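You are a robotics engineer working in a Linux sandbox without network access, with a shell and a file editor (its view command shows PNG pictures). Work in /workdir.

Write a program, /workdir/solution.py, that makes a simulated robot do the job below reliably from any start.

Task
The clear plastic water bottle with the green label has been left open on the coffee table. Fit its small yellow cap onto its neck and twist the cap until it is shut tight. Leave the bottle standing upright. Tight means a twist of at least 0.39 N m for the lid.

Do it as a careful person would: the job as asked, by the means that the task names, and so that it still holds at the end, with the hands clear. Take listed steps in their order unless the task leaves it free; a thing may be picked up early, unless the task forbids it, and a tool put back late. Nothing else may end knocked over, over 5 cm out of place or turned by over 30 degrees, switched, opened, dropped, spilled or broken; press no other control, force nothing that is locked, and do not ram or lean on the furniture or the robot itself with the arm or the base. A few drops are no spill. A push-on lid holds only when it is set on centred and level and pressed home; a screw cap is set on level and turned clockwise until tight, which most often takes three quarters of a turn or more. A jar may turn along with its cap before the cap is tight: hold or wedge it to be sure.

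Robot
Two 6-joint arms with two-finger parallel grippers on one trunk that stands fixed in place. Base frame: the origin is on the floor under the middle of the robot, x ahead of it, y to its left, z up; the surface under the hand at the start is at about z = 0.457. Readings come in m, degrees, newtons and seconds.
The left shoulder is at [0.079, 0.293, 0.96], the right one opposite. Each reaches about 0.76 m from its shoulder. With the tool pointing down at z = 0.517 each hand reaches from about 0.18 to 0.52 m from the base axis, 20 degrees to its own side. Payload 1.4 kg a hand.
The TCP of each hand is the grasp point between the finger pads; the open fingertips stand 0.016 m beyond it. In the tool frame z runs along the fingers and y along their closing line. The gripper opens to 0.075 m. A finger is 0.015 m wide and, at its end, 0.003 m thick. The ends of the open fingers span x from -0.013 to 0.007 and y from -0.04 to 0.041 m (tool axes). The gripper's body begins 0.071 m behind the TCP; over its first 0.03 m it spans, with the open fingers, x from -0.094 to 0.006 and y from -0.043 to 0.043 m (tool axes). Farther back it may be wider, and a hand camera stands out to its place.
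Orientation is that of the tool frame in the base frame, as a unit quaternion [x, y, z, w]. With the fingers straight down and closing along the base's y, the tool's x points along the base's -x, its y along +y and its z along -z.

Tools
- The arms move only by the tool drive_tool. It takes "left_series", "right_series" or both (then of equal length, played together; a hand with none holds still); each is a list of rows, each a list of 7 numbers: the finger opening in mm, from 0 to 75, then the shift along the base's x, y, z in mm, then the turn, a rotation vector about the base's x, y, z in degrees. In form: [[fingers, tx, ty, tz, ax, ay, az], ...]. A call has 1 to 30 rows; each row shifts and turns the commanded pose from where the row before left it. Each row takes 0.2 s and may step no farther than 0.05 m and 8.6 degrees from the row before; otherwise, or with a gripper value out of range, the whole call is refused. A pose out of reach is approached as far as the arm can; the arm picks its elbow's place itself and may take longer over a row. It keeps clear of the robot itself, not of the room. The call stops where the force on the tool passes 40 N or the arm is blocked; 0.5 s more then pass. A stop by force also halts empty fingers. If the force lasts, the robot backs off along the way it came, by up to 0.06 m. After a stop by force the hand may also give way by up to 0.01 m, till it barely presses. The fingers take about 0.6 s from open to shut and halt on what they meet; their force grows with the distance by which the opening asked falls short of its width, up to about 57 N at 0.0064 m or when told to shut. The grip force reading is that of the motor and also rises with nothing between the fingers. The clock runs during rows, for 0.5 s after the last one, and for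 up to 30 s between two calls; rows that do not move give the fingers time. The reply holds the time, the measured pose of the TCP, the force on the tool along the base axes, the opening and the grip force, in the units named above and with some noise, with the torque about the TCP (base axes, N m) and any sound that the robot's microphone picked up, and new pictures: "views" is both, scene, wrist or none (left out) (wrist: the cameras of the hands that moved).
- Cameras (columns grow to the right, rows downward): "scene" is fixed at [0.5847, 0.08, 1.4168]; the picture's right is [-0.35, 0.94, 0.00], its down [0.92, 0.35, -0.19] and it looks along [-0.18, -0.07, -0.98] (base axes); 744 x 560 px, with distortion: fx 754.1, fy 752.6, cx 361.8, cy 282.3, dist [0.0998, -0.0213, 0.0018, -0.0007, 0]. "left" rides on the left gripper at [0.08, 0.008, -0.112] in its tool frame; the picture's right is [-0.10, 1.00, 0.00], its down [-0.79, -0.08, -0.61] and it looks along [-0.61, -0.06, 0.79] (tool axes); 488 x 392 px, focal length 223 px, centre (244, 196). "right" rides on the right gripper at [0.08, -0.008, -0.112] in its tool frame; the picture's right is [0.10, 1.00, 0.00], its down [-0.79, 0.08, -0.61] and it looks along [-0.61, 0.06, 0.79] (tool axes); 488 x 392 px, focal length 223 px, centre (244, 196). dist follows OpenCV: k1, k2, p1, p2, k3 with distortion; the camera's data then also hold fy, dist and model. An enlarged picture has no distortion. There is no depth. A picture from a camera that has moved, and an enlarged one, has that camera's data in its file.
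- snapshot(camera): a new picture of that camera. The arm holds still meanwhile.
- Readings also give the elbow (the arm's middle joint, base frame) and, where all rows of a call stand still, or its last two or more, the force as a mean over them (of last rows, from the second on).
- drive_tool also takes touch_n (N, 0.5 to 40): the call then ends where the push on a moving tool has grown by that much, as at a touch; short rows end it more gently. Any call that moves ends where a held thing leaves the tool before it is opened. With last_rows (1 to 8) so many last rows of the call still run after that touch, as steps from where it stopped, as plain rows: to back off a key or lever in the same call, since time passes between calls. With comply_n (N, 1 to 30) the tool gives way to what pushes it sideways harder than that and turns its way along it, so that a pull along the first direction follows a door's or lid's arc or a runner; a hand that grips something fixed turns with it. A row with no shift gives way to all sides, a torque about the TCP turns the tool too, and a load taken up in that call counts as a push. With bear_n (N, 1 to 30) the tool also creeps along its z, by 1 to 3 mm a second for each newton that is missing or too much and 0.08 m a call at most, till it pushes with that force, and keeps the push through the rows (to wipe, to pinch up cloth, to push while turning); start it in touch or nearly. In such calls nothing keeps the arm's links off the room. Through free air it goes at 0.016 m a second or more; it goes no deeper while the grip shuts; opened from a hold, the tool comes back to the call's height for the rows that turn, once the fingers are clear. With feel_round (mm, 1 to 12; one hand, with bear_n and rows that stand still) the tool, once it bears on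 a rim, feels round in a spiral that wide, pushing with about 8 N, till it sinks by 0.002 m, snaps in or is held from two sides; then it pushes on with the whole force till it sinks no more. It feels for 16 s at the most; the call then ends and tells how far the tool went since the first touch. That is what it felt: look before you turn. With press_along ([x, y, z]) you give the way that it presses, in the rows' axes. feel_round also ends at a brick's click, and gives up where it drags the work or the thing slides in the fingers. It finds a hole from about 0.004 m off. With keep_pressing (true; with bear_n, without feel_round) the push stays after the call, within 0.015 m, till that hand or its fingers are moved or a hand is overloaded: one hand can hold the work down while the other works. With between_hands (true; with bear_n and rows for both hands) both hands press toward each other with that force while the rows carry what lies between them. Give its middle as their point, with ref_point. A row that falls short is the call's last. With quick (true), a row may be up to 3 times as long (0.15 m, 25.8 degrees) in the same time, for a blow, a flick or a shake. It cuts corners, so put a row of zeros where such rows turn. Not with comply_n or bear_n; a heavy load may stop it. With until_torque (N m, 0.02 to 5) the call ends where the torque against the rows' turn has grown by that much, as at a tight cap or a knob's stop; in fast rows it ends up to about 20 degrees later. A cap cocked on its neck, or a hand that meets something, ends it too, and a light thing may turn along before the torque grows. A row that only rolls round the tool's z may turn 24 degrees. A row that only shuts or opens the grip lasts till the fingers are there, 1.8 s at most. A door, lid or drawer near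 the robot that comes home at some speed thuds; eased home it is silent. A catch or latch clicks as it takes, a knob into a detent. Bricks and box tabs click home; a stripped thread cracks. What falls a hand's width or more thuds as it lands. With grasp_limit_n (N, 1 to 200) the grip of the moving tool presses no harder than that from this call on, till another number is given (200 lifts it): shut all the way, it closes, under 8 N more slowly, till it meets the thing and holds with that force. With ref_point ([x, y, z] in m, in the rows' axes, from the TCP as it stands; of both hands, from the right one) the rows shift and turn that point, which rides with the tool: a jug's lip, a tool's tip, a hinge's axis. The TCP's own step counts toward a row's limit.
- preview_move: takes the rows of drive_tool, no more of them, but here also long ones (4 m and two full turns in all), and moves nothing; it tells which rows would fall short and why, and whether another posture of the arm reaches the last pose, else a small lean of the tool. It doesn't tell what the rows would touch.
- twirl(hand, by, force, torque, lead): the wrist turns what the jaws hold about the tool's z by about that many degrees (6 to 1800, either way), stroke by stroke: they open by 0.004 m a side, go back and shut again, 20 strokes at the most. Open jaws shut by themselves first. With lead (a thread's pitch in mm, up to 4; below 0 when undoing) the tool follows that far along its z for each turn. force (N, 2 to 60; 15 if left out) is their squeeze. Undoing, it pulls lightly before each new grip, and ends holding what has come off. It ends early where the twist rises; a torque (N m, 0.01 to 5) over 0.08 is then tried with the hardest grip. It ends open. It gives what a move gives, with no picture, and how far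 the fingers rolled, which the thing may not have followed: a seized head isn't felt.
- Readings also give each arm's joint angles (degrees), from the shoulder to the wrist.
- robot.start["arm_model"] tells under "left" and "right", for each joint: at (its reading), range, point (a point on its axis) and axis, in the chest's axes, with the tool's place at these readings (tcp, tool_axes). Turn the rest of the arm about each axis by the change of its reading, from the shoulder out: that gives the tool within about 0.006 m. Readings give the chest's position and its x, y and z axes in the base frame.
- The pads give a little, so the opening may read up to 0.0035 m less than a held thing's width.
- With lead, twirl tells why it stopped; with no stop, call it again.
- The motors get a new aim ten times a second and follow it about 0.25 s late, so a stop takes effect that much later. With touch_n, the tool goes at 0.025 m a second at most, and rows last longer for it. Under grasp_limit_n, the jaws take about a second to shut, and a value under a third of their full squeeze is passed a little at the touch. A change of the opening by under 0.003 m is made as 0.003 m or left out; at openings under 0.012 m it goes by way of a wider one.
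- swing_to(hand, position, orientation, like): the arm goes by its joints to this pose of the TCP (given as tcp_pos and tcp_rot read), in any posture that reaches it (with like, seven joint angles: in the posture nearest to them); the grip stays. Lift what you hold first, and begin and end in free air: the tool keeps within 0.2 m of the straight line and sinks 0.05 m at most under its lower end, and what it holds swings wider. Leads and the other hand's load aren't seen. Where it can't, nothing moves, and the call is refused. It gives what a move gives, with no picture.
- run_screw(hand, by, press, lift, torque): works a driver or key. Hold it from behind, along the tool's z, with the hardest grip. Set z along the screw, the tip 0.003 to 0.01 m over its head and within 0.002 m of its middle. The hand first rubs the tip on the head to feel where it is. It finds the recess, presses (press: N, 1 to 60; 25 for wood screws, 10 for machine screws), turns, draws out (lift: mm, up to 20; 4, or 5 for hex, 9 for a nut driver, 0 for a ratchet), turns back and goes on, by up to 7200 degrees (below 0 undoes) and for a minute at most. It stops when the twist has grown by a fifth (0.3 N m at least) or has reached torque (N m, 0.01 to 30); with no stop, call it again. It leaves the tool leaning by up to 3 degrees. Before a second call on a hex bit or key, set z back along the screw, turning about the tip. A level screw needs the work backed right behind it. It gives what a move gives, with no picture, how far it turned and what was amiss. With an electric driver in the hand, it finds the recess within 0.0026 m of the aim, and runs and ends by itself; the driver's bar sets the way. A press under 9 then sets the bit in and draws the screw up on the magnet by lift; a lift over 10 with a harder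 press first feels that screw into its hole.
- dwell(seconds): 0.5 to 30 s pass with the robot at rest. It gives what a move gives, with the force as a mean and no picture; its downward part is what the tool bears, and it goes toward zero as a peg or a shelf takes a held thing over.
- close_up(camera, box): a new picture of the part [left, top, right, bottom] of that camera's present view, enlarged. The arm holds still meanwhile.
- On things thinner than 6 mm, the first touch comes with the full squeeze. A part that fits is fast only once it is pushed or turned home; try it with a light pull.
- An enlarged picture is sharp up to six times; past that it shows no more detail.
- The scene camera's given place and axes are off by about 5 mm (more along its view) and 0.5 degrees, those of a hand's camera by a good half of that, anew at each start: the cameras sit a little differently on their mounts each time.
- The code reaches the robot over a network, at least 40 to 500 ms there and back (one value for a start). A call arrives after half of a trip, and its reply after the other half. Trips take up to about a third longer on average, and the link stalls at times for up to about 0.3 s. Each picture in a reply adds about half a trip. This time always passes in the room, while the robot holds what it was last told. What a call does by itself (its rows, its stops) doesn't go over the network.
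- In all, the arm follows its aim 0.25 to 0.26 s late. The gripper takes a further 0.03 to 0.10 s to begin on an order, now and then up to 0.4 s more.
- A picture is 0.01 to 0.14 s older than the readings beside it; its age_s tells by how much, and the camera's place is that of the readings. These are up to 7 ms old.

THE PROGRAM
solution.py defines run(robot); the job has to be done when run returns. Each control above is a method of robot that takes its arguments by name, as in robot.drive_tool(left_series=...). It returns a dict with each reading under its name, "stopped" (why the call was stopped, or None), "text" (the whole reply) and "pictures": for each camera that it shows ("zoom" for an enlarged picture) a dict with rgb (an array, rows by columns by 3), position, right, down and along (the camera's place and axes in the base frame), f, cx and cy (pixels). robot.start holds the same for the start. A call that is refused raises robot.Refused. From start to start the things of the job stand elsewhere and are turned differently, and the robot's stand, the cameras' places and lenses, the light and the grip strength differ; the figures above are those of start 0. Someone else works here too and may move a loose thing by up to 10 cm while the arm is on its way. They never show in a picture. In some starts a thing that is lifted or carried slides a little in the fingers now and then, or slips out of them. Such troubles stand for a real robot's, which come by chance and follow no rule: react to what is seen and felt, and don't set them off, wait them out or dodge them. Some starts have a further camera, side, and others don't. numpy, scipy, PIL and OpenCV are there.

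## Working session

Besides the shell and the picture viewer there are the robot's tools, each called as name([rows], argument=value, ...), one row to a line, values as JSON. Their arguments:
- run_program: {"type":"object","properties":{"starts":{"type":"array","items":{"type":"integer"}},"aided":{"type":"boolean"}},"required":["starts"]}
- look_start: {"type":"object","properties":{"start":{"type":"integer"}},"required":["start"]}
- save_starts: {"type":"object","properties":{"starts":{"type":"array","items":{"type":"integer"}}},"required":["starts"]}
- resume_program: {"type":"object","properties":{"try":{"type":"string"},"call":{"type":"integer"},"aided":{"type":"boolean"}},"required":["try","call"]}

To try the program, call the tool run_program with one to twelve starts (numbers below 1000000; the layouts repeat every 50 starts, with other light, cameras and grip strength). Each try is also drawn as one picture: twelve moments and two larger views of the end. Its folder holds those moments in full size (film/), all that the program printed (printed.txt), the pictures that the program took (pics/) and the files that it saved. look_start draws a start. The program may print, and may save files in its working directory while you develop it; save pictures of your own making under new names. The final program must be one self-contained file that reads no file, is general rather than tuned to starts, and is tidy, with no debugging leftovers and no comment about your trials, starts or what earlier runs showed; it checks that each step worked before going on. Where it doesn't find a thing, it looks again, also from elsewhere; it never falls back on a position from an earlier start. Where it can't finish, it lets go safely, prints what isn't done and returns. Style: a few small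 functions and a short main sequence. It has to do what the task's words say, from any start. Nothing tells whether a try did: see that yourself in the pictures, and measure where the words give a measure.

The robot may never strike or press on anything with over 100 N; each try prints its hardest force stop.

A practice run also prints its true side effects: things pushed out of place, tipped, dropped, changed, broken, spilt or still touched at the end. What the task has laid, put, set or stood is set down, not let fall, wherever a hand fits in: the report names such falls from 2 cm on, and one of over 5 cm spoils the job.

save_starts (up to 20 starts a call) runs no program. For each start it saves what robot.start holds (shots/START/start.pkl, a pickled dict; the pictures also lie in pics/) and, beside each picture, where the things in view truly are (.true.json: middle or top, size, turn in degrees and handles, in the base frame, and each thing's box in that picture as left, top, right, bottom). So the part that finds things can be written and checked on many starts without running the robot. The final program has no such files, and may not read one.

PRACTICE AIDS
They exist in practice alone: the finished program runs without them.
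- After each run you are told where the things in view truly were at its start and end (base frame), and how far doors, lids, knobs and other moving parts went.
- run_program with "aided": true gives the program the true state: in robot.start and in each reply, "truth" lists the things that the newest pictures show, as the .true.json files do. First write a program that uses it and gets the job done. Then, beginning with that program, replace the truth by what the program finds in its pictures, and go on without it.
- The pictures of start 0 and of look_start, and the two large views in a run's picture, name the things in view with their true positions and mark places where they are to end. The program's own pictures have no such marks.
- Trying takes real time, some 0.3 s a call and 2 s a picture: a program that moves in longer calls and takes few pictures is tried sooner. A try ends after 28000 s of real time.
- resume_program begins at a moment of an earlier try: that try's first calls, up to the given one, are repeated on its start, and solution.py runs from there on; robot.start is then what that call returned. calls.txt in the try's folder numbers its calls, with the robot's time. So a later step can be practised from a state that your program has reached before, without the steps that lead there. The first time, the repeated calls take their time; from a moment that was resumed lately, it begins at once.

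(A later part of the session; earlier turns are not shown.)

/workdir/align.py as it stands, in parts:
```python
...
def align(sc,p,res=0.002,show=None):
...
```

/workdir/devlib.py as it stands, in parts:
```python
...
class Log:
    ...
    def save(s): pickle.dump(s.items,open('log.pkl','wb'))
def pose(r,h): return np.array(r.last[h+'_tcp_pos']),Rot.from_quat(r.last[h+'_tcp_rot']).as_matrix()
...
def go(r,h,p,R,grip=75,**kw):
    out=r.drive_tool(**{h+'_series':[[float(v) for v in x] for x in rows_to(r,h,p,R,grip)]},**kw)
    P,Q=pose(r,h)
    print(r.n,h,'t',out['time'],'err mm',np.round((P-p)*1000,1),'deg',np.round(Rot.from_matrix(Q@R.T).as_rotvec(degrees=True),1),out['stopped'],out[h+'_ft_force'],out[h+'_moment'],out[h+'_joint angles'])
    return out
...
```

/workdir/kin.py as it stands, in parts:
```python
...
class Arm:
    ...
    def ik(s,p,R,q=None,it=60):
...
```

View /workdir/m.png

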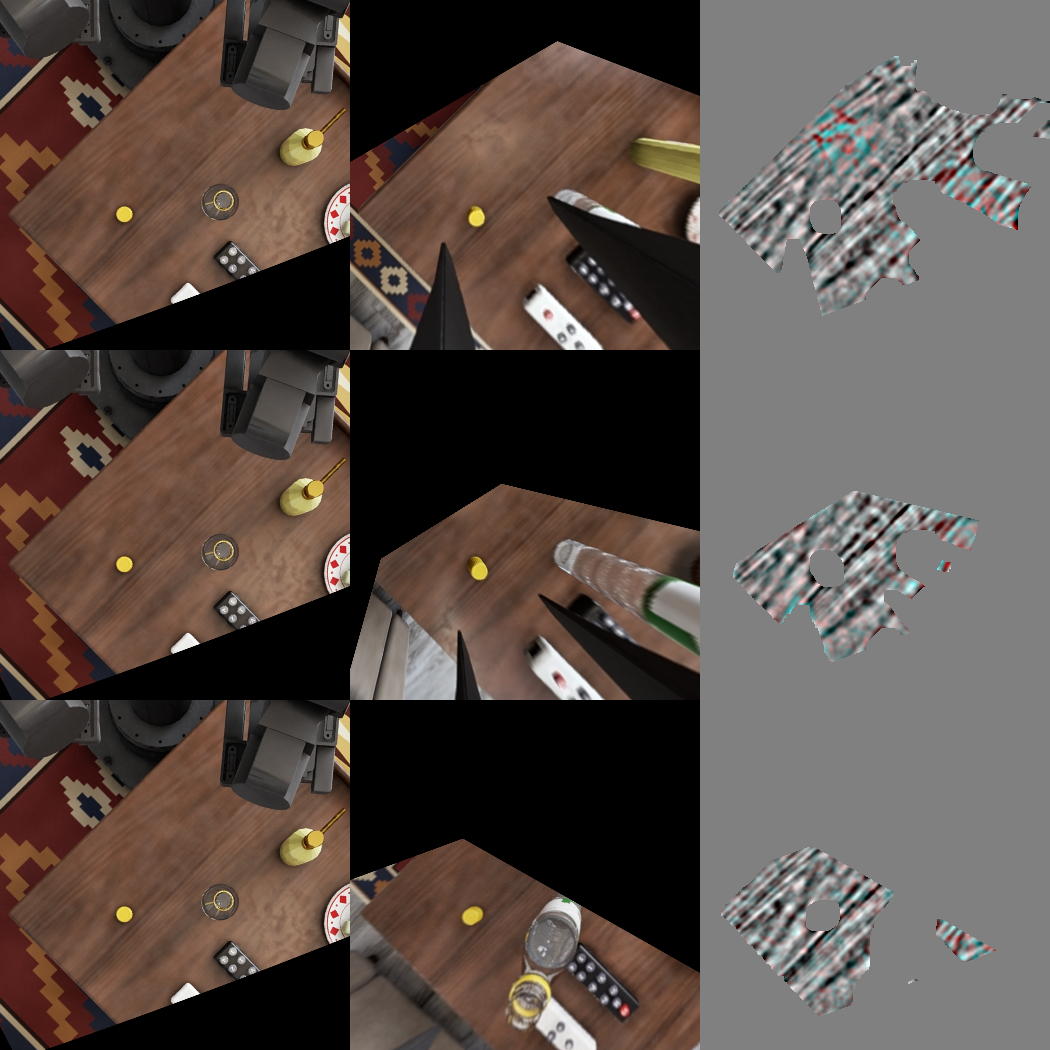

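View /workdir/runs/003_start0/film.png

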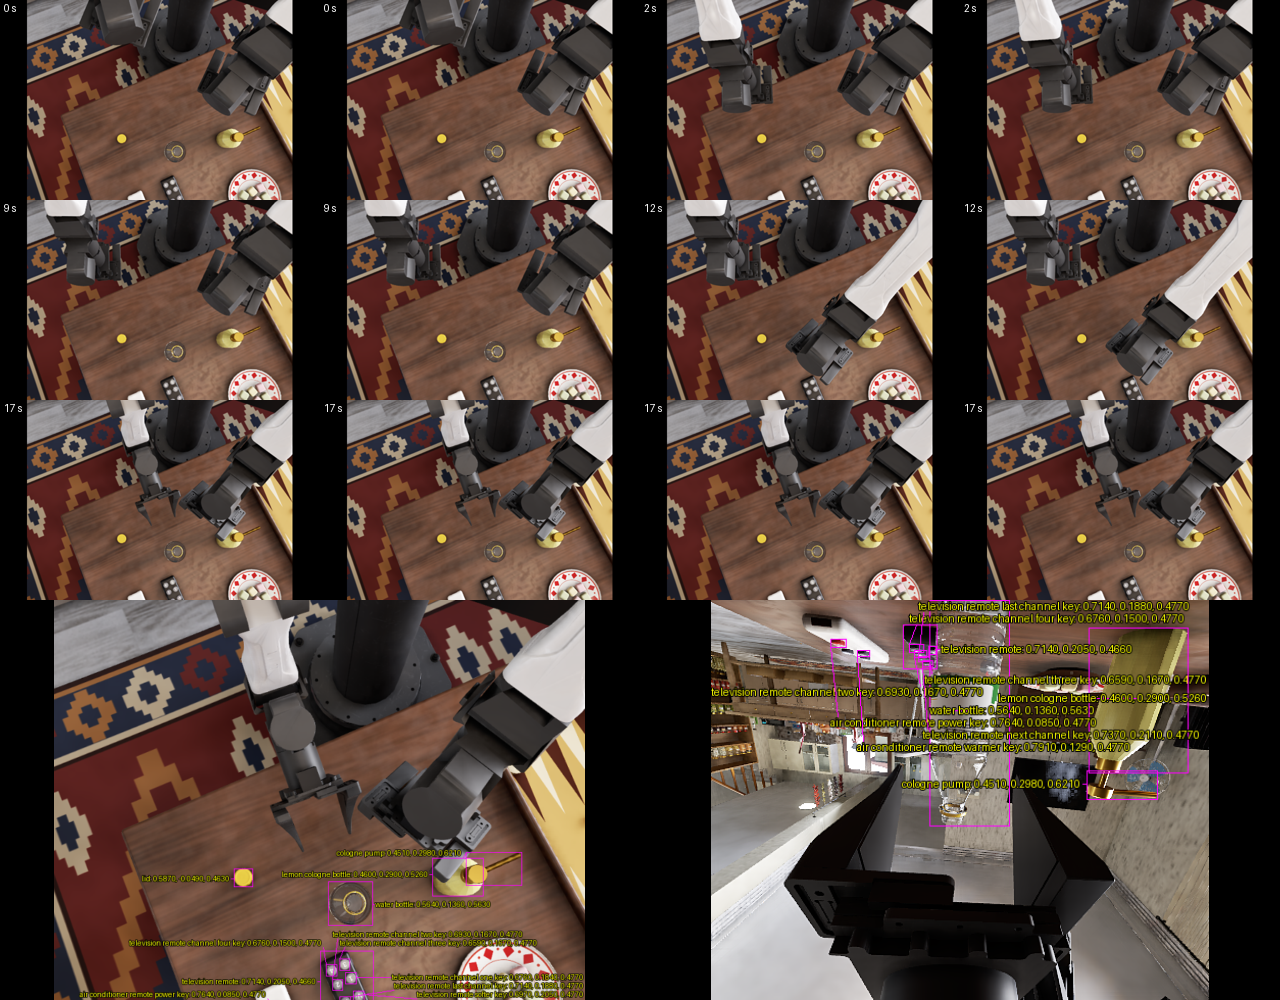

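```bash
cd /workdir; cat > lay.py <<'E'
import pickle, json, glob, numpy as np
def layout(s):
    th={}
    for f in glob.glob(f'shots/{s}/pics/*.true.json'):
        for t in json.load(open(f))['things']: th[t['name']]=t
    b=np.array(th['water bottle']['centre'][:2]); l=th.get('lid'); c=np.array(th['cologne pump']['handles'][0][:2])
    l=np.array(l['centre'][:2]) if l else {0:np.array([.587,-.049])}.get(s)
    return b,l,c,th
if __name__=='__main__':
  for s in range(30):
    b,l,c,th=layout(s)
    pol=lambda v:'%.3f@%4d'%(np.hypot(*v),np.degrees(np.arctan2(v[1],v[0])))
    print(s,'b',b,'l',l,'c',c,'c-b',pol(c-b),'b-l',pol(b-l) if l is not None else '', 'Lrad',pol(b-[.06,.3]),'Rrad',pol(b-[.06,-.3]), th.get('lemon cologne bottle',{}).get('yaw'))
E
python3 lay.py
```

```text
0 b [0.564 0.136] l [ 0.587 -0.049] c [0.46 0.29] c-b 0.186@ 124 b-l 0.186@  97 Lrad 0.530@ -18 Rrad 0.666@  40 -135.0
1 b [0.479 0.114] l [ 0.552 -0.014] c [0.424 0.325] c-b 0.218@ 104 b-l 0.147@ 119 Lrad 0.458@ -23 Rrad 0.589@  44 -135.0
2 b [0.503 0.125] l [ 0.516 -0.049] c [0.389 0.29 ] c-b 0.201@ 124 b-l 0.174@  94 Lrad 0.476@ -21 Rrad 0.614@  43 -135.0
3 b [0.593 0.05 ] l [ 0.587 -0.049] c [0.46 0.29] c-b 0.274@ 118 b-l 0.099@  86 Lrad 0.589@ -25 Rrad 0.638@  33 -135.0
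4 b [0.452 0.05 ] l None c [0.424 0.325] c-b 0.276@  95 b-l  Lrad 0.465@ -32 Rrad 0.526@  41 -135.0
5 b [0.576 0.066] l [ 0.516 -0.049] c [0.389 0.29 ] c-b 0.292@ 129 b-l 0.130@  62 Lrad 0.567@ -24 Rrad 0.633@  35 -135.0
6 b [ 0.26  -0.047] l [ 0.481 -0.085] c [0.354 0.255] c-b 0.316@  72 b-l 0.224@ 170 Lrad 0.401@ -60 Rrad 0.323@  51 -135.0
7 b [0.484 0.142] l None c [0.424 0.325] c-b 0.193@ 108 b-l  Lrad 0.452@ -20 Rrad 0.612@  46 -135.0
8 b [0.287 0.003] l [ 0.516 -0.049] c [0.389 0.29 ] c-b 0.305@  70 b-l 0.235@ 167 Lrad 0.374@ -52 Rrad 0.379@  53 -135.0
9 b [0.325 0.035] l [0.516 0.021] c [0.389 0.361] c-b 0.332@  78 b-l 0.192@ 175 Lrad 0.375@ -45 Rrad 0.427@  51 -135.0
10 b [0.417 0.004] l [ 0.481 -0.085] c [0.354 0.255] c-b 0.259@ 104 b-l 0.110@ 125 Lrad 0.464@ -39 Rrad 0.469@  40 -135.0
11 b [0.358 0.024] l [ 0.481 -0.014] c [0.354 0.325] c-b 0.301@  90 b-l 0.129@ 162 Lrad 0.406@ -42 Rrad 0.440@  47 -135.0
12 b [0.398 0.197] l [ 0.53 -0.1 ] c [0.68 0.23] c-b 0.284@   6 b-l 0.325@ 113 Lrad 0.353@ -16 Rrad 0.601@  55 None
13 b [0.391 0.12 ] l [ 0.48 -0.15] c [0.63 0.18] c-b 0.246@  14 b-l 0.284@ 108 Lrad 0.377@ -28 Rrad 0.535@  51 180.0
14 b [0.47  0.207] l None c [0.389 0.361] c-b 0.174@ 117 b-l  Lrad 0.420@ -12 Rrad 0.652@  51 -135.0
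15 b [0.317 0.058] l [ 0.481 -0.014] c [0.354 0.325] c-b 0.270@  82 b-l 0.179@ 156 Lrad 0.353@ -43 Rrad 0.441@  54 -135.0
16 b [ 0.332 -0.018] l [ 0.516 -0.049] c [0.389 0.29 ] c-b 0.313@  79 b-l 0.187@ 170 Lrad 0.418@ -49 Rrad 0.392@  46 -135.0
17 b [0.506 0.016] l [ 0.516 -0.12 ] c [0.389 0.219] c-b 0.234@ 119 b-l 0.136@  94 Lrad 0.529@ -32 Rrad 0.547@  35 -135.0
18 b [0.356 0.084] l [0.516 0.021] c [0.389 0.361] c-b 0.279@  83 b-l 0.172@ 158 Lrad 0.366@ -36 Rrad 0.485@  52 -135.0
19 b [ 0.364 -0.035] l [ 0.481 -0.085] c [0.354 0.255] c-b 0.290@  91 b-l 0.127@ 156 Lrad 0.452@ -47 Rrad 0.403@  41 -135.0
20 b [ 0.279 -0.013] l [ 0.481 -0.085] c [0.354 0.255] c-b 0.278@  74 b-l 0.214@ 160 Lrad 0.382@ -55 Rrad 0.361@  52 -135.0
21 b [0.45  0.091] l None c [0.389 0.29 ] c-b 0.208@ 107 b-l  Lrad 0.442@ -28 Rrad 0.552@  45 -135.0
22 b [0.369 0.1  ] l [ 0.516 -0.049] c [0.389 0.29 ] c-b 0.191@  83 b-l 0.209@ 134 Lrad 0.368@ -32 Rrad 0.505@  52 -135.0
23 b [0.351 0.153] l [ 0.552 -0.014] c [0.424 0.325] c-b 0.187@  67 b-l 0.261@ 140 Lrad 0.326@ -26 Rrad 0.538@  57 -135.0
24 b [0.316 0.002] l [ 0.516 -0.12 ] c [0.389 0.219] c-b 0.229@  71 b-l 0.234@ 148 Lrad 0.393@ -49 Rrad 0.396@  49 -135.0
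25 b [0.269 0.069] l [0.516 0.021] c [0.389 0.361] c-b 0.316@  67 b-l 0.252@ 169 Lrad 0.312@ -47 Rrad 0.424@  60 -135.0
26 b [ 0.372 -0.064] l [ 0.516 -0.12 ] c [0.389 0.219] c-b 0.284@  86 b-l 0.155@ 158 Lrad 0.479@ -49 Rrad 0.391@  37 -135.0
27 b [0.467 0.215] l [ 0.552 -0.014] c [0.424 0.325] c-b 0.118@ 111 b-l 0.244@ 110 Lrad 0.416@ -11 Rrad 0.656@  51 -135.0
28 b [ 0.46  -0.071] l [ 0.552 -0.085] c [0.424 0.255] c-b 0.328@  96 b-l 0.093@ 171 Lrad 0.546@ -42 Rrad 0.461@  29 -135.0
29 b [0.32  0.173] l [ 0.516 -0.049] c [0.389 0.29 ] c-b 0.136@  59 b-l 0.296@ 131 Lrad 0.289@ -26 Rrad 0.540@  61 -135.0
```

```bash
cd /workdir; cat > t2.py <<'E'
from kin import *
d=pickle.load(open('shots/0/start.pkl','rb'))
A=Arm(d,'right')
print(A.pt,A.tcp, np.linalg.norm(np.diff(A.pt,axis=0),axis=1))
def tilt_R(az,tilt):
    return Rot.from_euler('z',az,degrees=True).as_matrix()@Rot.from_euler('y',-tilt,degrees=True).as_matrix()@np.diag([-1.,1,-1])
for z in (.461,.66):
  print('z of fingertip',z,' cols: azimuth off radial 0,20,40,60,80,100')
  for tau in (0,10,20,30,35,40,45,50,60):
    out=[]
    for da in (0,20,40,60,80,100):
        R=tilt_R(30+da,tau); q=np.array([30,60,90,20,90,-da*1.]); best=0
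        for r in np.arange(.42,.75,.004):
            tip=np.array([.06+r*np.cos(np.pi/6),-.3+r*.5,z]); p=tip-.016*R[:,2]
            q,e=A.ik(p,R,q)
            if e<1e-3: best=r; qb=q
            elif best: break
        out.append('%.3f'%best)
    print(tau,out,np.round(qb))
E
python3 t2.py
```

```text
[[ 0.06   -0.3    -0.0409]
 [ 0.0759 -0.2878  0.    ]
 [ 0.1736 -0.2132  0.2336]
 [ 0.371  -0.0624  0.1898]
 [ 0.4027 -0.0382  0.1161]
 [ 0.3713 -0.0618  0.0805]] [ 0.3273 -0.0606 -0.0504] [0.04554624 0.26396858 0.25224163 0.08379869 0.05301207]
z of fingertip 0.461  cols: azimuth off radial 0,20,40,60,80,100
0 ['0.432', '0.432', '0.440', '0.452', '0.464', '0.480'] [ 35. 114.  21.  44.  90. -95.]
10 ['0.480', '0.480', '0.480', '0.480', '0.480', '0.476'] [ 31. 113.  23.  45.  80. -99.]
20 ['0.520', '0.520', '0.512', '0.500', '0.484', '0.468'] [  27.  118.   14.   53.   70. -103.]
30 ['0.556', '0.552', '0.536', '0.512', '0.480', '0.448'] [  23.  114.   22.   53.   61. -109.]
35 ['0.572', '0.568', '0.548', '0.520', '0.480', '0.436'] [  21.  115.   22.   55.   57. -112.]
40 ['0.584', '0.576', '0.556', '0.520', '0.472', '0.420'] [  19.  115.   25.   57.   53. -116.]
45 ['0.592', '0.588', '0.564', '0.524', '0.464', '0.000'] [ 18. 116.  25.  41.  45. -93.]
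50 ['0.600', '0.592', '0.568', '0.524', '0.452', '0.000'] [ 16. 116.  28.  42.  40. -97.]
60 ['0.592', '0.584', '0.560', '0.512', '0.000', '0.000'] [ 15. 117.  34.   5.  33. -62.]
z of fingertip 0.66  cols: azimuth off radial 0,20,40,60,80,100
0 ['0.488', '0.492', '0.500', '0.512', '0.524', '0.540'] [ 35.  93.  18.  69.  90. -95.]
10 ['0.536', '0.536', '0.536', '0.536', '0.536', '0.536'] [ 31.  94.  14.  73.  80. -99.]
20 ['0.580', '0.576', '0.568', '0.556', '0.540', '0.524'] [  28.   91.   21.   72.   70. -103.]
30 ['0.624', '0.616', '0.600', '0.576', '0.544', '0.512'] [  24.   95.   14.   80.   61. -108.]
35 ['0.644', '0.636', '0.616', '0.584', '0.544', '0.500'] [  22.   91.   24.   77.   57. -111.]
40 ['0.660', '0.652', '0.632', '0.592', '0.544', '0.492'] [  21.   97.   14.   85.   53. -114.]
45 ['0.680', '0.668', '0.644', '0.600', '0.540', '0.000'] [ 20.  97.  14.  69.  45. -91.]
50 ['0.692', '0.684', '0.656', '0.604', '0.536', '0.000'] [ 18.  98.  14.  70.  40. -93.]
60 ['0.716', '0.708', '0.676', '0.616', '0.520', '0.000'] [  15.   97.   23.   69.   30. -100.]
```

```bash
cd /workdir; cat > exp.py <<'E'
def run(robot):
    r=Log(robot)
    try:
        p=np.array([.42,-.1,.76]); R=tilt_R(30,0)
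        for i in range(4): go(r,'right',p,R)
        for k in range(3):
            o=r.drive_tool(right_series=[[75,0,0,0,0,0,0]]*2); print('zero',np.round((pose(r,'right')[0]-p)*1000,1),o['right_ft_force'])
        for d in ([1,0,0],[-1,0,0],[0,0,1],[0,0,-1],[0,1,0]):
          for k in range(5):
            o=r.drive_tool(right_series=[[75,*[2*x for x in d],0,0,0]]); print(d,np.round((pose(r,'right')[0]-p)*1000,1),o['right_ft_force'])
        for az in (30,130,30,-70,30):
            go(r,'right',p,tilt_R(az,0),views='wrist')
        go(r,'right',p,tilt_R(70,30),views='wrist')
        go(r,'right',[.48,-.15,.58],tilt_R(30,25),views='wrist')
        go(r,'right',[.40,-.2,.8],tilt_R(30,0))
        p=np.array([.42,.12,.78])
        for az in (-25,-110,-25,60):
            go(r,'left',p,tilt_R(az,0),views='wrist')
        go(r,'left',p,tilt_R(10,30),views='wrist')
    finally: r.save()
E
cat kin.py devlib.py exp.py > solution.py
```

```text
(no output)
```

run_program(starts=[17,7])

```text
start 17: the program ran to its end; ended at 58 s after 45 calls; force stops 0; side effects: none; picture: runs/004_start17/film.png
truly, at the start (base frame, m): water bottle middle [0.506, 0.016, 0.563], turned 25.0 degrees; cologne pump middle [0.381, 0.227, 0.621], slid to -0.0 (shut 0.0, open 0.014); lemon cologne bottle middle [0.389, 0.219, 0.526], turned -135.0 degrees; lid middle [0.516, -0.12, 0.463], turned -135.0 degrees; television remote channel three key middle [0.588, 0.096, 0.477], slid to -0.0 (shut 0.0, open 0.003); television remote channel one key middle [0.605, 0.113, 0.477], slid to -0.0 (shut 0.0, open 0.003); television remote channel four key middle [0.605, 0.079, 0.477], slid to -0.0 (shut 0.0, open 0.003)
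truly, at the end (base frame, m): water bottle middle [0.506, 0.016, 0.563], turned 25.0 degrees; cologne pump middle [0.381, 0.227, 0.621], slid to -0.0 (shut 0.0, open 0.014); lemon cologne bottle middle [0.389, 0.219, 0.526], turned -135.0 degrees; television remote channel three key middle [0.588, 0.096, 0.477], slid to -0.0 (shut 0.0, open 0.003); lid middle [0.516, -0.12, 0.463], turned -135.0 degrees; television remote channel one key middle [0.605, 0.113, 0.477], slid to -0.0 (shut 0.0, open 0.003); television remote channel four key middle [0.605, 0.079, 0.477], slid to -0.0 (shut 0.0, open 0.003); television remote channel two key middle [0.622, 0.096, 0.477], slid to -0.0 (shut 0.0, open 0.003); television remote softer key middle [0.626, 0.134, 0.477], slid to -0.0 (shut 0.0, open 0.003); television remote last channel key middle [0.643, 0.117, 0.477], slid to -0.0 (shut 0.0, open 0.003); television remote louder key middle [0.649, 0.157, 0.477], slid to -0.0 (shut 0.0, open 0.003); television remote middle [0.643, 0.134, 0.466], turned -45.0 degrees; turkish delight middle [0.54, 0.328, 0.478], turned -103.0 degrees; television remote next channel key middle [0.666, 0.14, 0.477], slid to -0.0 (shut 0.0, open 0.003); turkish delight middle [0.519, 0.349, 0.478], turned -119.0 degrees; television remote mute key middle [0.672, 0.163, 0.477], slid to -0.0 (shut 0.0, open 0.003)
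truly, parts that move: cologne pump slides from 0 (shut) to 14 (open) mm: -0 at the start, -0 to -0 on the way, -0 at the end; television remote channel three key slides from 0 (shut) to 3 (open) mm: -0 at the start, -0 to -0 on the way, -0 at the end; television remote channel one key slides from 0 (shut) to 3 (open) mm: -0 at the start, -0 to -0 on the way, -0 at the end; television remote channel four key slides from 0 (shut) to 3 (open) mm: -0 at the start, -0 to -0 on the way, -0 at the end; television remote channel two key slides from 0 (shut) to 3 (open) mm: -0 at the start, -0 to -0 on the way, -0 at the end; air conditioner remote power key slides from 0 (shut) to 3 (open) mm: -0 at the start, -0 to -0 on the way, -0 at the end; television remote last channel key slides from 0 (shut) to 3 (open) mm: -0 at the start, -0 to -0 on the way, -0 at the end; television remote softer key slides from 0 (shut) to 3 (open) mm: -0 at the start, -0 to -0 on the way, -0 at the end
 1] [-2.5 -1.6 -4.2] [3.8, 1.6, -2.5]
[0, 0, 1] [-2.2 -1.6 -2.1] [3.6, 2.2, -2.1]
[0, 0, 1] [-3.3 -2.1 -1.3] [2.3, 1.9, -2.1]
[0, 0, 1] [-3.6 -2.1  0.3] [2.0, 0.6, -2.4]
[0, 0, -1] [-3.6 -2.   0.2] [-0.2, 0.1, -1.8]
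[0, 0, -1] [-3.3 -1.8  0.1] [2.9, 1.4, -1.5]
[0, 0, -1] [-2.7 -1.5  0. ] [2.1, 1.5, -0.7]
[0, 0, -1] [-2.3 -1.1 -0.4] [-2.5, -1.9, 0.6]
[0, 0, -1] [-1.4 -0.4 -0.9] [1.6, 0.0, 1.8]
[0, 1, 0] [-1.6  0.1 -0.7] [-0.9, -0.3, 0.1]
[0, 1, 0] [-1.9  1.7 -0.4] [-3.5, -3.2, 0.0]
[0, 1, 0] [-1.2  4.8  0.4] [-5.6, -3.8, 2.0]
[0, 1, 0] [-1.6  7.2  0.6] [-3.7, -3.3, 0.6]
[0, 1, 0] [-1.2  9.2  1.6] [-1.3, -2.2, 1.2]
33 right t 27.5 err mm [ 0.6  3.3 -0.2] deg [ 0.   0.  -0.1] None [4.5, 3.4, -0.4] [-0.08, 0.03, -0.09] [29.5, 54.0, 0.0, 76.9, 49.1, 90.0, -0.4]
34 right t 30.8 err mm [-1.6 -6.3 -7.8] deg [-0.8  0.4 -0.7] None [5.1, 2.5, -3.0] [-0.01, 0.03, -0.06] [34.8, 44.7, 0.0, 97.2, 38.9, 90.5, -94.6]
35 right t 34.0 err mm [1.5 4.4 8.1] deg [-0.5 -0.5  1.2] None [-5.7, -2.8, 0.7] [0.02, -0.05, 0.07] [29.9, 53.1, 0.0, 76.5, 50.1, 90.7, -1.3]
36 right t 37.2 err mm [-3.4 -0.1 -7.7] deg [-0.1  0.8  0. ] None [7.5, 1.8, -3.5] [0.04, 0.09, 0.09] [23.0, 45.2, 0.0, 96.1, 39.5, 89.7, 93.0]
37 right t 40.5 err mm [ 4.4 -2.4  6.8] deg [ 0.3  0.2 -1.1] None [-5.9, -3.3, 1.5] [0.01, -0.06, -0.09] [28.4, 53.3, 0.0, 76.4, 50.3, 89.6, -0.5]
38 right t 42.5 err mm [-3.3  0.5 -7.3] deg [-0.8  0.7  0.2] None [-0.2, 0.8, -0.8] [-0.05, -0.02, -0.09] [25.0, 36.9, 0.0, 113.3, 8.6, 69.5, -41.3]
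39 right t 44.4 err mm [3.9 2.6 8.3] deg [ 0.2 -1.2  1. ] None [-4.4, -1.8, 5.8] [0.01, -0.03, 0.06] [19.0, 70.6, 0.0, 95.6, -11.9, 85.1, -11.0]
40 right t 46.2 err mm [-7.2 -1.2 -8.6] deg [-0.6  1.  -0.5] None [2.9, 1.3, -2.9] [0.09, -0.09, -0.01] [18.1, 38.2, 0.0, 98.4, 44.5, 90.3, -11.5]
41 left t 47.6 err mm [-1.4  2.6  2.8] deg [ 0.2 -0.2  0.3] None [-2.3, 1.6, 1.9] [0.03, 0.08, 0.07] [26.2, 48.6, 0.0, 81.4, 50.1, 90.2, 1.6]
42 left t 50.4 err mm [-0.3 -0.4 -7.3] deg [0.5 1.1 0.5] None [2.6, -1.9, -1.4] [0.0, -0.02, 0.09] [32.7, 44.0, 0.0, 92.7, 44.5, 89.9, -76.8]
43 left t 53.2 err mm [ 1.1 -4.6  6.9] deg [-0.  -0.6 -1.2] None [-7.2, 4.4, 2.0] [-0.03, 0.01, -0.1] [27.1, 48.7, 0.0, 80.0, 50.7, 90.2, 0.9]
44 left t 56.1 err mm [-1.4  2.  -6.8] deg [0.3 1.3 0. ] None [3.3, -0.6, 0.1] [0.01, 0.04, -0.08] [20.2, 43.2, 0.0, 94.0, 44.1, 89.9, 80.2]
45 left t 58.3 err mm [2.  0.8 1.5] deg [-0.7  0.7  0.5] None [5.8, -4.8, -3.2] [0.04, 0.08, 0.05] [30.1, 30.7, 0.0, 115.7, 10.4, 108.1, 37.1]

start 7: the program ran to its end; ended at 57 s after 45 calls; force stops 0; side effects: none; picture: runs/004_start7/film.png
truly, at the start (base frame, m): water bottle middle [0.484, 0.142, 0.563], turned 76.0 degrees; cologne pump middle [0.416, 0.333, 0.621], slid to -0.0 (shut 0.0, open 0.014); lemon cologne bottle middle [0.424, 0.325, 0.526], turned -135.0 degrees
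truly, at the end (base frame, m): water bottle middle [0.484, 0.142, 0.563], turned 76.0 degrees; cologne pump middle [0.416, 0.333, 0.621], slid to -0.0 (shut 0.0, open 0.014); lemon cologne bottle middle [0.424, 0.325, 0.526], turned -135.0 degrees; lid middle [0.552, -0.014, 0.463], turned -135.0 degrees; television remote channel three key middle [0.624, 0.202, 0.477], slid to -0.0 (shut 0.0, open 0.003); television remote channel four key middle [0.641, 0.185, 0.477], slid to -0.0 (shut 0.0, open 0.003); television remote channel one key middle [0.641, 0.219, 0.477], slid to -0.0 (shut 0.0, open 0.003); television remote channel two key middle [0.658, 0.202, 0.477], slid to -0.0 (shut 0.0, open 0.003); television remote softer key middle [0.662, 0.24, 0.477], slid to -0.0 (shut 0.0, open 0.003); television remote last channel key middle [0.679, 0.223, 0.477], slid to -0.0 (shut 0.0, open 0.003); handset drawer middle [0.36, 0.113, 0.361], slid to 0.0 (shut 0.0, open 0.208); television remote middle [0.679, 0.24, 0.466], turned -45.0 degrees; television remote louder key middle [0.684, 0.263, 0.477], slid to -0.0 (shut 0.0, open 0.003); television remote next channel key middle [0.701, 0.246, 0.477], slid to -0.0 (shut 0.0, open 0.003); air conditioner remote power key middle [0.728, 0.12, 0.477], slid to -0.0 (shut 0.0, open 0.003); television remote mute key middle [0.708, 0.269, 0.477], slid to -0.0 (shut 0.0, open 0.003)
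truly, parts that move: cologne pump slides from 0 (shut) to 14 (open) mm: -0 at the start, -0 to -0 on the way, -0 at the end; television remote channel four key slides from 0 (shut) to 3 (open) mm: -0 at the start, -0 to -0 on the way, -0 at the end; television remote channel three key slides from 0 (shut) to 3 (open) mm: -0 at the start, -0 to -0 on the way, -0 at the end; handset drawer slides from 0 (shut) to 208 (open) mm: 0 at the start, 0 to 0 on the way, 0 at the end; air conditioner remote power key slides from 0 (shut) to 3 (open) mm: -0 at the start, -0 to -0 on the way, -0 at the end; television remote channel two key slides from 0 (shut) to 3 (open) mm: -0 at the start, -0 to -0 on the way, -0 at the end; television remote channel one key slides from 0 (shut) to 3 (open) mm: -0 at the start, -0 to -0 on the way, -0 at the end; air conditioner remote cooler key slides from 0 (shut) to 3 (open) mm: -0 at the start, -0 to -0 on the way, -0 at the end
0, 0, 1] [ 0.2  0.6 -6.5] [0.8, 0.1, -0.4]
[0, 0, 1] [-0.6 -0.3 -6.1] [5.6, 2.1, -2.1]
[0, 0, 1] [-0.6  0.6 -3.9] [2.6, 1.3, -1.8]
[0, 0, 1] [-1.5 -0.6 -2.9] [-0.6, 0.6, -1.8]
[0, 0, -1] [-1.5 -0.2 -2.9] [2.7, 0.4, -2.0]
[0, 0, -1] [-0.9  0.3 -3.1] [1.0, 0.7, 0.3]
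[0, 0, -1] [-0.1  0.4 -3.4] [6.3, 2.9, -1.2]
[0, 0, -1] [ 1.   1.  -3.5] [2.8, 1.1, -0.2]
[0, 0, -1] [ 1.7  1.1 -4.4] [0.1, 0.6, 0.3]
[0, 1, 0] [ 1.2  2.1 -4.2] [0.2, -0.2, 0.8]
[0, 1, 0] [ 0.6  3.9 -4. ] [-3.6, -1.6, 0.8]
[0, 1, 0] [ 2.4  6.4 -2.4] [-4.5, -3.4, 0.7]
[0, 1, 0] [ 3.4  8.5 -2. ] [-4.9, -4.0, 0.6]
[0, 1, 0] [ 3.3 10.9 -2.3] [-4.1, -3.8, 1.6]
33 right t 26.4 err mm [-2.8  3.5 -6.3] deg [-0.3  0.5  0.1] None [3.6, 2.3, -2.0] [0.01, 0.05, -0.05] [29.7, 54.7, 0.0, 77.3, 48.6, 89.9, -0.4]
34 right t 29.6 err mm [-0.2 -6.  -0.8] deg [-0.2  0.2 -0.7] None [4.0, 2.1, -2.1] [-0.02, -0.04, 0.01] [34.5, 43.6, 0.0, 97.1, 39.5, 90.1, -94.8]
35 right t 32.8 err mm [0.2 5.1 8.5] deg [-0.1 -0.9  0.9] None [-4.7, -2.3, 1.5] [0.03, -0.01, 0.05] [29.9, 52.4, 0.0, 77.6, 49.2, 90.4, -1.0]
36 right t 36.0 err mm [-2.3 -2.3 -8.9] deg [-0.2  1.   0.4] None [4.8, 1.6, -2.8] [-0.01, 0.01, 0.06] [22.7, 45.5, 0.0, 95.9, 39.5, 89.8, 92.3]
37 right t 39.2 err mm [ 4.3 -0.4  9. ] deg [ 0.4  0.2 -1.2] None [0.3, 0.0, -0.7] [-0.01, 0.01, -0.05] [28.5, 53.2, 0.0, 76.0, 50.7, 89.5, -0.2]
38 right t 41.2 err mm [-3.   0.9 -7.4] deg [-1.   0.9  0.2] None [3.5, 2.2, -2.8] [0.02, -0.01, -0.11] [25.1, 37.1, 0.0, 112.9, 9.1, 69.8, -41.2]
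39 right t 43.0 err mm [-0.4  2.8  7. ] deg [ 0.1 -0.6  1. ] None [-5.1, -0.4, 4.3] [-0.01, 0.06, 0.0] [19.2, 70.6, 0.0, 96.1, -11.9, 85.2, -10.8]
40 right t 44.8 err mm [-1.3 -1.1 -8.3] deg [-0.2  0.2 -0.5] None [2.7, 1.7, -2.1] [0.08, -0.01, 0.02] [17.7, 38.4, 0.0, 97.7, 44.1, 90.0, -11.7]
41 left t 46.6 err mm [-2.3  2.   4.6] deg [0. 0. 0.] None [-4.4, 2.4, 1.0] [0.01, 0.03, -0.06] [26.3, 48.3, 0.0, 81.6, 50.1, 90.0, 1.3]
42 left t 49.4 err mm [ 0.5  0.5 -8.3] deg [0.5 0.6 0.5] None [1.0, -0.9, -0.2] [-0.02, 0.02, 0.03] [32.6, 43.9, 0.0, 93.2, 43.8, 90.0, -76.9]
43 left t 52.2 err mm [ 0.2 -4.3  7.1] deg [ 0.3 -0.7 -1.1] None [0.1, -1.1, -0.8] [0.07, 0.03, -0.08] [27.2, 48.6, 0.0, 80.2, 50.7, 90.6, 1.1]
44 left t 55.0 err mm [-0.8  1.9 -6.9] deg [0.4 0.9 0.2] None [5.3, -2.3, -2.6] [-0.02, 0.07, -0.04] [20.2, 42.9, 0.0, 94.4, 43.6, 90.1, 80.4]
45 left t 57.2 err mm [1.2 1.5 1. ] deg [-1.1  0.8  0.4] None [-0.1, 0.5, -0.7] [-0.05, -0.01, 0.04] [29.9, 30.5, 0.0, 116.2, 9.9, 107.7, 36.8]
```

```bash
cd /workdir; head -24 runs/004_start17/printed.txt | cut -c1-110; for s in 17 7; do python3 align.py runs/004_start$s 2>/dev/null; done
```

```text
1 right t 1.6 err mm [ 0.8 -0.4  1.2] deg [ 0.2 -0.3 -0.7] None [-8.6, -4.4, 1.0] [0.05, -0.02, -0.03] [29.0, 
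2 right t 2.4 err mm [-0.1 -0.2  0.1] deg [-0.1  0.2  0.4] None [-6.3, -4.4, 1.3] [0.05, -0.03, 0.05] [29.2, 5
3 right t 3.2 err mm [1.2 0.7 0.2] deg [ 0.2 -0.2  0.4] None [1.3, 0.4, 0.2] [-0.04, -0.01, 0.0] [29.2, 53.6, 
4 right t 4.0 err mm [1.  0.5 0.1] deg [-0.1 -0.1  0. ] None [-0.1, 0.4, 0.4] [0.02, -0.01, 0.05] [29.2, 53.6,
zero [1.  0.5 0.1] [0.3, 0.2, 0.2]
zero [1.  0.5 0. ] [-0.1, 0.1, 1.0]
zero [0.9 0.5 0. ] [-0.7, -0.8, 0.2]
[1, 0, 0] [0.7 0.  0.3] [-2.0, -0.2, 0.1]
[1, 0, 0] [3.7 1.2 1.5] [-4.4, -2.7, 1.2]
[1, 0, 0] [4.2 0.8 1. ] [-5.5, -2.3, 1.3]
[1, 0, 0] [6.5 1.6 1. ] [-8.3, -3.7, 2.1]
[1, 0, 0] [8.  2.  1.6] [-5.0, -2.2, 1.3]
[-1, 0, 0] [7.8 1.7 1.2] [2.8, 1.1, 0.7]
[-1, 0, 0] [ 4.1  0.2 -1.3] [1.8, 1.8, 0.0]
[-1, 0, 0] [ 1.5 -0.9 -4.2] [3.5, 1.2, -1.1]
[-1, 0, 0] [ 0.  -1.9 -5.5] [6.4, 5.0, -2.9]
[-1, 0, 0] [-3.  -2.1 -6.6] [4.8, 2.3, -1.8]
[0, 0, 1] [-2.6 -1.9 -5. ] [4.5, 2.1, -1.0]
[0, 0, 1] [-2.5 -1.6 -4.2] [3.8, 1.6, -2.5]
[0, 0, 1] [-2.2 -1.6 -2.1] [3.6, 2.2, -2.1]
[0, 0, 1] [-3.3 -2.1 -1.3] [2.3, 1.9, -2.1]
[0, 0, 1] [-3.6 -2.1  0.3] [2.0, 0.6, -2.4]
[0, 0, -1] [-3.6 -2.   0.2] [-0.2, 0.1, -1.8]
[0, 0, -1] [-3.3 -1.8  0.1] [2.9, 1.4, -1.5]
0 left cam [-17.4  -9.4  -9.2] tcp [ -9.5 -11.7  -3.5] rot [-2.9 -3.9  2.4] tool [ 2.9 -3.8 -2.4] c 0.80 sd 0.7 0.07 [21 34  0 87 60 90 21]
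0 right cam [ 2.9 -2.2 -5. ] tcp [ 3.8  0.2 -4.2] rot [-0.7 -0.7  2.7] tool [ 0.7 -0.7 -2.7] c 0.74 sd 0.7 0.06 [ 6 33  0 96 51 90  6]
33 right cam [ 2.1  0.3 -3.7] tcp [ 1.1  2.1 -3.5] rot [-0.8 -0.7  2.9] tool [ 1.  -0.2 -2.9] c 0.78 sd 0.4 0.05 [30 54  0 77 49 90  0]
34 right cam [-1.3  7.4  0.1] tcp [-1.8  2.2 -2.2] rot [-1.4 -1.   2.5] tool [-0.1  1.7 -2.5] c 0.75 sd 1.1 0.13 [ 35  45   0  97  39  90 -95]
35 right cam [ 2.6  0.1 -3.8] tcp [ 1.7  2.1 -3.5] rot [-0.7 -0.8  2.9] tool [ 1.  -0.3 -2.9] c 0.79 sd 0.4 0.05 [30 53  0 76 50 91 -1]
36 right cam [-6.1 -1.1 -6.6] tcp [ 0.  -1.7 -4.4] rot [-1.1 -1.3  2.8] tool [-0.8 -1.5 -2.8] c 0.88 sd 1.4 0.19 [23 45  0 96 40 90 93]
37 right cam [ 3.3 -1.3 -3.5] tcp [ 2.8  0.2 -3.2] rot [-0.7 -0.8  2.6] tool [ 1.  -0.3 -2.6] c 0.78 sd 0.4 0.05 [28 53  0 76 50 90  0]
38 right cam [ 4.1  1.2 -3.6] tcp [ 0.8  1.3 -5.5] rot [-1.3 -1.6  2.4] tool [ 0.5  0.7 -3. ] c 0.78 sd 0.7 0.06 [ 25  37   0 113   9  70 -41]
39 right cam [0.6 0.3 1.5] tcp [-1.   2.3  1.1] rot [-1.6 -0.9  2.2] tool [ 0.7  0.  -2.8] c 0.80 sd 0.5 0.07 [ 19  71   0  96 -12  85 -11]
41 left cam [-18.9  -3.5 -10.2] tcp [-10.2  -6.8  -3.5] rot [-3.2 -3.6  2.5] tool [ 1.4 -4.6 -2.5] c 0.83 sd 0.5 0.06 [26 49  0 81 50 90  2]
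42 left cam [-13.4   1.1  -2.5] tcp [-4.5 -6.5 -0.5] rot [-3.1 -3.   2.4] tool [-3.9 -2.  -2.4] c 0.60 sd 1.0 0.12 [ 33  44   0  93  44  90 -77]
43 left cam [-19.4  -4.7 -10.3] tcp [-11.2  -8.8  -3.5] rot [-3.4 -3.5  2. ] tool [ 1.5 -4.6 -2.1] c 0.83 sd 0.5 0.05 [27 49  0 80 51 90  1]
44 left cam [-12.1  -9.9   4.3] tcp [ -7.3 -13.9   3.8] rot [-2.9 -3.8  2.2] tool [ 4.8  0.7 -2.2] c 0.80 sd 0.7 0.08 [20 43  0 94 44 90 80]
45 left cam [-15.5 -11.4  -2.9] tcp [-12.8 -12.    2.7] rot [-3.9 -3.1  1.6] tool [ 3.1 -2.3 -3.5] c 0.86 sd 0.9 0.1 [ 30  31   0 116  10 108  37]
0 left cam [-2.  -8.2 -8.7] tcp [ 1.7 -6.8 -6.1] rot [-0.3 -1.8  1.4] tool [ 0.3 -1.8 -1.4] c 0.81 sd 1.0 0.1 [ 0 30  0 86 64 90 -1]
0 right cam [ -0.7   8.7 -18.3] tcp [  5.5   8.  -14. ] rot [ 0.3 -3.1 -0.9] tool [-0.2 -3.1  0.9] c 0.80 sd 0.8 0.08 [28 33  0 83 65 90 28]
33 right cam [ -5.1  12.  -17.6] tcp [  1.7  11.5 -13.9] rot [ 0.2 -3.1 -0.8] tool [ 1.4 -2.8  0.8] c 0.80 sd 0.5 0.06 [30 55  0 77 49 90  0]
34 right cam [-14.1   5.6  -8. ] tcp [ -6.6   7.9 -10.6] rot [ 0.6 -3.3 -1.1] tool [3.  1.6 1.1] c 0.81 sd 1.3 0.15 [ 34  44   0  97  40  90 -95]
35 right cam [ -5.2  12.4 -16.7] tcp [  1.5  12.1 -12.8] rot [ 0.3 -3.2 -0.7] tool [ 1.4 -2.9  0.7] c 0.80 sd 0.6 0.06 [30 52  0 78 49 90 -1]
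36 right cam [ -0.8   1.6 -11.6] tcp [ 3.7  1.1 -9.9] rot [-0.1 -2.8 -0.7] tool [-2.6 -1.   0.7] c 0.96 sd 1.4 0.18 [23 46  0 96 40 90 92]
37 right cam [ -4.2  10.8 -17.3] tcp [  3.    9.7 -13.5] rot [ 0.1 -3.2 -1.1] tool [ 1.5 -2.9  1.1] c 0.80 sd 0.5 0.06 [28 53  0 76 51 90  0]
38 right cam [-8.  15.9 -6.3] tcp [-2.1 15.  -4.7] rot [-0.  -2.7 -1.5] tool [ 2.9 -0.9  0.1] c 0.87 sd 0.6 0.06 [ 25  37   0 113   9  70 -41]
39 right cam [ 0.3 11.3 -6.5] tcp [ 4.6 10.2 -1.3] rot [ 0.2 -2.8 -0.8] tool [ 1.5 -2.5  0.2] c 0.88 sd 0.5 0.08 [ 19  71   0  96 -12  85 -11]
41 left cam [-4.1 -5.4 -8.6] tcp [-0.4 -5.2 -6.4] rot [-0.8 -1.3  1.5] tool [ 0.2 -1.5 -1.5] c 0.86 sd 0.8 0.08 [26 48  0 82 50 90  1]
42 left cam [-11.4   1.5  -7.5] tcp [-7.3 -1.6 -6.8] rot [-1.1 -1.   1.7] tool [-1.3 -0.7 -1.7] c 0.87 sd 1.1 0.16 [ 33  44   0  93  44  90 -77]
43 left cam [-5.3 -5.5 -9.1] tcp [-1.9 -5.9 -6.9] rot [-0.9 -1.3  1.2] tool [ 0.2 -1.6 -1.2] c 0.86 sd 0.8 0.09 [27 49  0 80 51 91  1]
44 left cam [ 0.8 -0.5 -6.4] tcp [ 1.9 -0.2 -5.8] rot [-0.4 -1.3  1.3] tool [ 1.4 -0.3 -1.3] c 0.81 sd 0.8 0.1 [20 43  0 94 44 90 80]
45 left cam [ 1.6 -3.9 -5.2] tcp [ 2.7 -2.9 -2.8] rot [-1.5 -1.3  1.2] tool [ 1.  -1.  -1.9] c 0.85 sd 1.2 0.11 [ 30  30   0 116  10 108  37]
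```

```bash
cd /workdir; cat > fitq.py <<'E'
from align import *
from kin import Arm
import warnings; warnings.simplefilter('ignore')
np.set_printoptions(suppress=True,linewidth=200,precision=1)
def obs(run):
    import os
    if os.path.exists(run+'/obs.pkl'): return pickle.load(open(run+'/obs.pkl','rb'))
    L=pickle.load(open(run+'/log.pkl','rb')); sc=L[0][2]['pictures']['scene']; out=[]
    for i,(n,kw,o) in enumerate(L):
        for h in('left','right'):
            p=o.get('pictures',{}).get(h)
            if p is None: continue
            x,c,sd=align(sc,p)
            if c>.55: out.append((i,h,x,sd,np.array(o[h+'_joint angles']),p['position'],Rot.from_quat(o[h+'_tcp_rot']).as_matrix(),np.array(o[h+'_tcp_pos'])))
    pickle.dump((L[0][2],out),open(run+'/obs.pkl','wb')); return L[0][2],out
if __name__=='__main__':
  for run in sys.argv[1:]:
    st,O=obs(run)
    for h in('left','right'):
        A=Arm(st,h); Js=[];ys=[];W=[]; ids=[]
        for i,hh,x,sd,q,pos,Rt,tcp in O:
            if hh!=h: continue
            P,R,pts,axs=A.fk(q[A.idx],True)
            J=np.zeros((6,15)); J[:3,:6]=np.cross(axs,pos-pts).T; J[3:,:6]=axs.T; J[:3,6:9]=np.eye(3); J[:3,9:12]=Rt; J[3:,12:]=Rt
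            Js.append(J); ys.append(x); W.append(1/np.r_[[.0015]*3,[.004]*3]); ids.append((i,np.round((P-tcp)*1000,1)))
        J=np.vstack(Js); y=np.concatenate(ys); W=np.concatenate(W); pr=1/np.r_[[.03]*6,[.008]*3,[.002]*3,[.004]*3]
        x=np.linalg.lstsq(np.vstack([J*W[:,None],np.diag(pr)]),np.r_[y*W,np.zeros(15)],rcond=None)[0]
        print(run,h,'dq',np.degrees(x[:6]),'t',x[6:9]*1000,'mount',x[9:12]*1000,np.degrees(x[12:]))
        for (i,fk),r in zip(ids,(y-J@x).reshape(-1,6)): print('   ',i,r[:3]*1000,np.degrees(r[3:]),fk)
E
python3 fitq.py runs/003_start0 runs/004_start17 runs/004_start7 2>/dev/null
```

```text
runs/003_start0 left dq [ 1.1  0.4  0.1  0.1  2.  -4.3] t [-3.3 -5.7 -0.8] mount [-0.9 -0.8 -0.1] [0.1 0.1 0.1]
    0 [ 0.8  0.1 -1.2] [-0.3 -0.2  0.2] [ 0.2  0.1 -0. ]
    8 [-0.8 -0.8  0.6] [ 0.2  0.  -0.1] [-0.1 -0.2  0.1]
    10 [-0.9  0.3  0.3] [ 0.1  0.  -0.2] [ 0.2 -0.2  0.1]
    12 [0.8 0.2 0.3] [ 0.2  0.1 -0. ] [ 0.3 -0.2  0.4]
runs/003_start0 right dq [-0.8  0.1  0.8  1.  -1.9 -0.6] t [-2.3 -2.3  0.1] mount [-0.7 -0.6 -0.7] [-0.2 -0.1  0. ]
    0 [-0.6 -0.4 -1.3] [-0.1 -0.2 -0.1] [-0.2  0.1 -0.1]
    2 [ 0.1 -0.5  0.5] [ 0.1  0.1 -0. ] [-0.  -0.1 -0.1]
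    4 [0.1 0.2 1. ] [0.  0.  0.1] [0.2 0.  0.1]
    5 [-1.1 -0.5 -0.1] [-0.3  0.2 -0. ] [0.1 0.4 0.2]
    7 [ 1.4  1.1 -0. ] [ 0.3 -0.1  0.1] [0.5 0.1 0.3]
runs/004_start17 left dq [-0.9 -0.5  0.9 -4.9 -1.3  1.3] t [-21.9  -5.7   0.1] mount [ 4.9  0.8 -0.7] [ 0.1  0.1 -0. ]
    0 [ 0.6 -2.  -1.2] [-0.  -0.2  0.1] [ 0.3 -0.1 -0.3]
    41 [-0.5  1.7 -1.5] [-0.  -0.2  0.2] [-0.3  0.3 -0.1]
    42 [ 1.1 -0.   0.8] [0.3 0.1 0.1] [-0.3  0.2 -0.2]
    43 [-1.1  0.5 -1.6] [-0.2 -0.1 -0.2] [-0.3 -0.2  0.1]
    44 [-0.2 -0.2  2.9] [-0.1  0.  -0.1] [-0.1 -0.5  0.1]
    45 [-0.8 -0.2  0.6] [0.1 0.3 0. ] [-0.5  0.1 -0.3]
runs/004_start17 right dq [ 0.9 -0.2  1.1 -1.3  1.4 -1.8] t [ 2.  -1.2 -1.4] mount [-1.9  0.4 -0.5] [-0.4  0.1 -0. ]
    0 [ 0.7 -0.3 -0.2] [ 0.3 -0.2 -0.1] [ 0.1  0.1 -0.2]
    33 [-0.5  0.5  0.4] [-0.   0.1  0.1] [-0.2  0.3 -0.1]
    34 [-1.5  0.2  0.1] [-0.2 -0.1 -0.3] [-0.7 -0.1 -0.4]
    35 [-0.   0.2  0.2] [0.1 0.  0.2] [ 0.   0.  -0.2]
    36 [ 0.3  0.1 -0.3] [-0.2 -0.   0. ] [-0.3  0.  -0.2]
    37 [ 0.7 -1.1  0.7] [ 0.   0.  -0.2] [-0.2  0.2  0.2]
    38 [ 1.3 -0.1 -3. ] [-0.1 -0.1  0.2] [ 0.1  0.2 -0.2]
    39 [-1.1  0.5  2. ] [-0.1  0.1  0.1] [ 0.6 -0.3  0.3]
runs/004_start7 left dq [ 0.1 -0.8  1.3 -1.9 -0.2  1.6] t [-3.1  0.9 -4.4] mount [-2.1 -2.6  2.2] [-0.  -0.2  0. ]
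    0 [-0.  -2.4  1.1] [-0.1 -0.2 -0.1] [-0.6  0.1 -0.3]
    41 [ 0.5  0.3 -0. ] [ 0.1 -0.   0.1] [ 0.   0.2 -0.6]
    42 [-1.   0.6 -0.9] [0.  0.  0.3] [-0.4  0.3 -0.4]
    43 [-0.7  0.3 -0.5] [-0.  -0.  -0.3] [ 0.1  0.2 -0.1]
    44 [-0.9  0.3 -0.2] [ 0.1 -0.  -0.1] [0.3 0.  0.5]
    45 [1.9 0.9 0.4] [-0.   0.1  0. ] [-0.2  0.4 -0.2]
runs/004_start7 right dq [ 0.3 -0.6  1.1 -3.5  1.2  1.2] t [-9.2  2.5 -6.1] mount [-5.2  2.2  4. ] [ 0.2  0.1 -0. ]
    0 [ 0.7 -0.8 -0.4] [ 0.1 -0.  -0. ] [-0.1  0.5 -0.1]
    33 [-0.7  0.1 -1.3] [0.  0.  0.1] [-0.   0.2 -0.4]
    34 [-0.4 -1.1 -1.3] [-0.1 -0.  -0.2] [0.3 0.  0.1]
    35 [-1.   0.5 -0.6] [ 0.  -0.1  0.1] [0.3 0.  0.1]
    36 [0.4 0.1 1.5] [-0.1  0.2  0.1] [-0.4  0.2 -0.4]
    37 [-0.2 -1.  -1. ] [-0.1 -0.1 -0.3] [ 0.3 -0.1  0.3]
    38 [-0.8  3.4  1. ] [-0.3 -0.  -0.3] [ 0.1 -0.2 -0.4]
    39 [ 1.6 -1.1  1.9] [-0.   0.   0.5] [ 0.7 -0.4  0. ]
```

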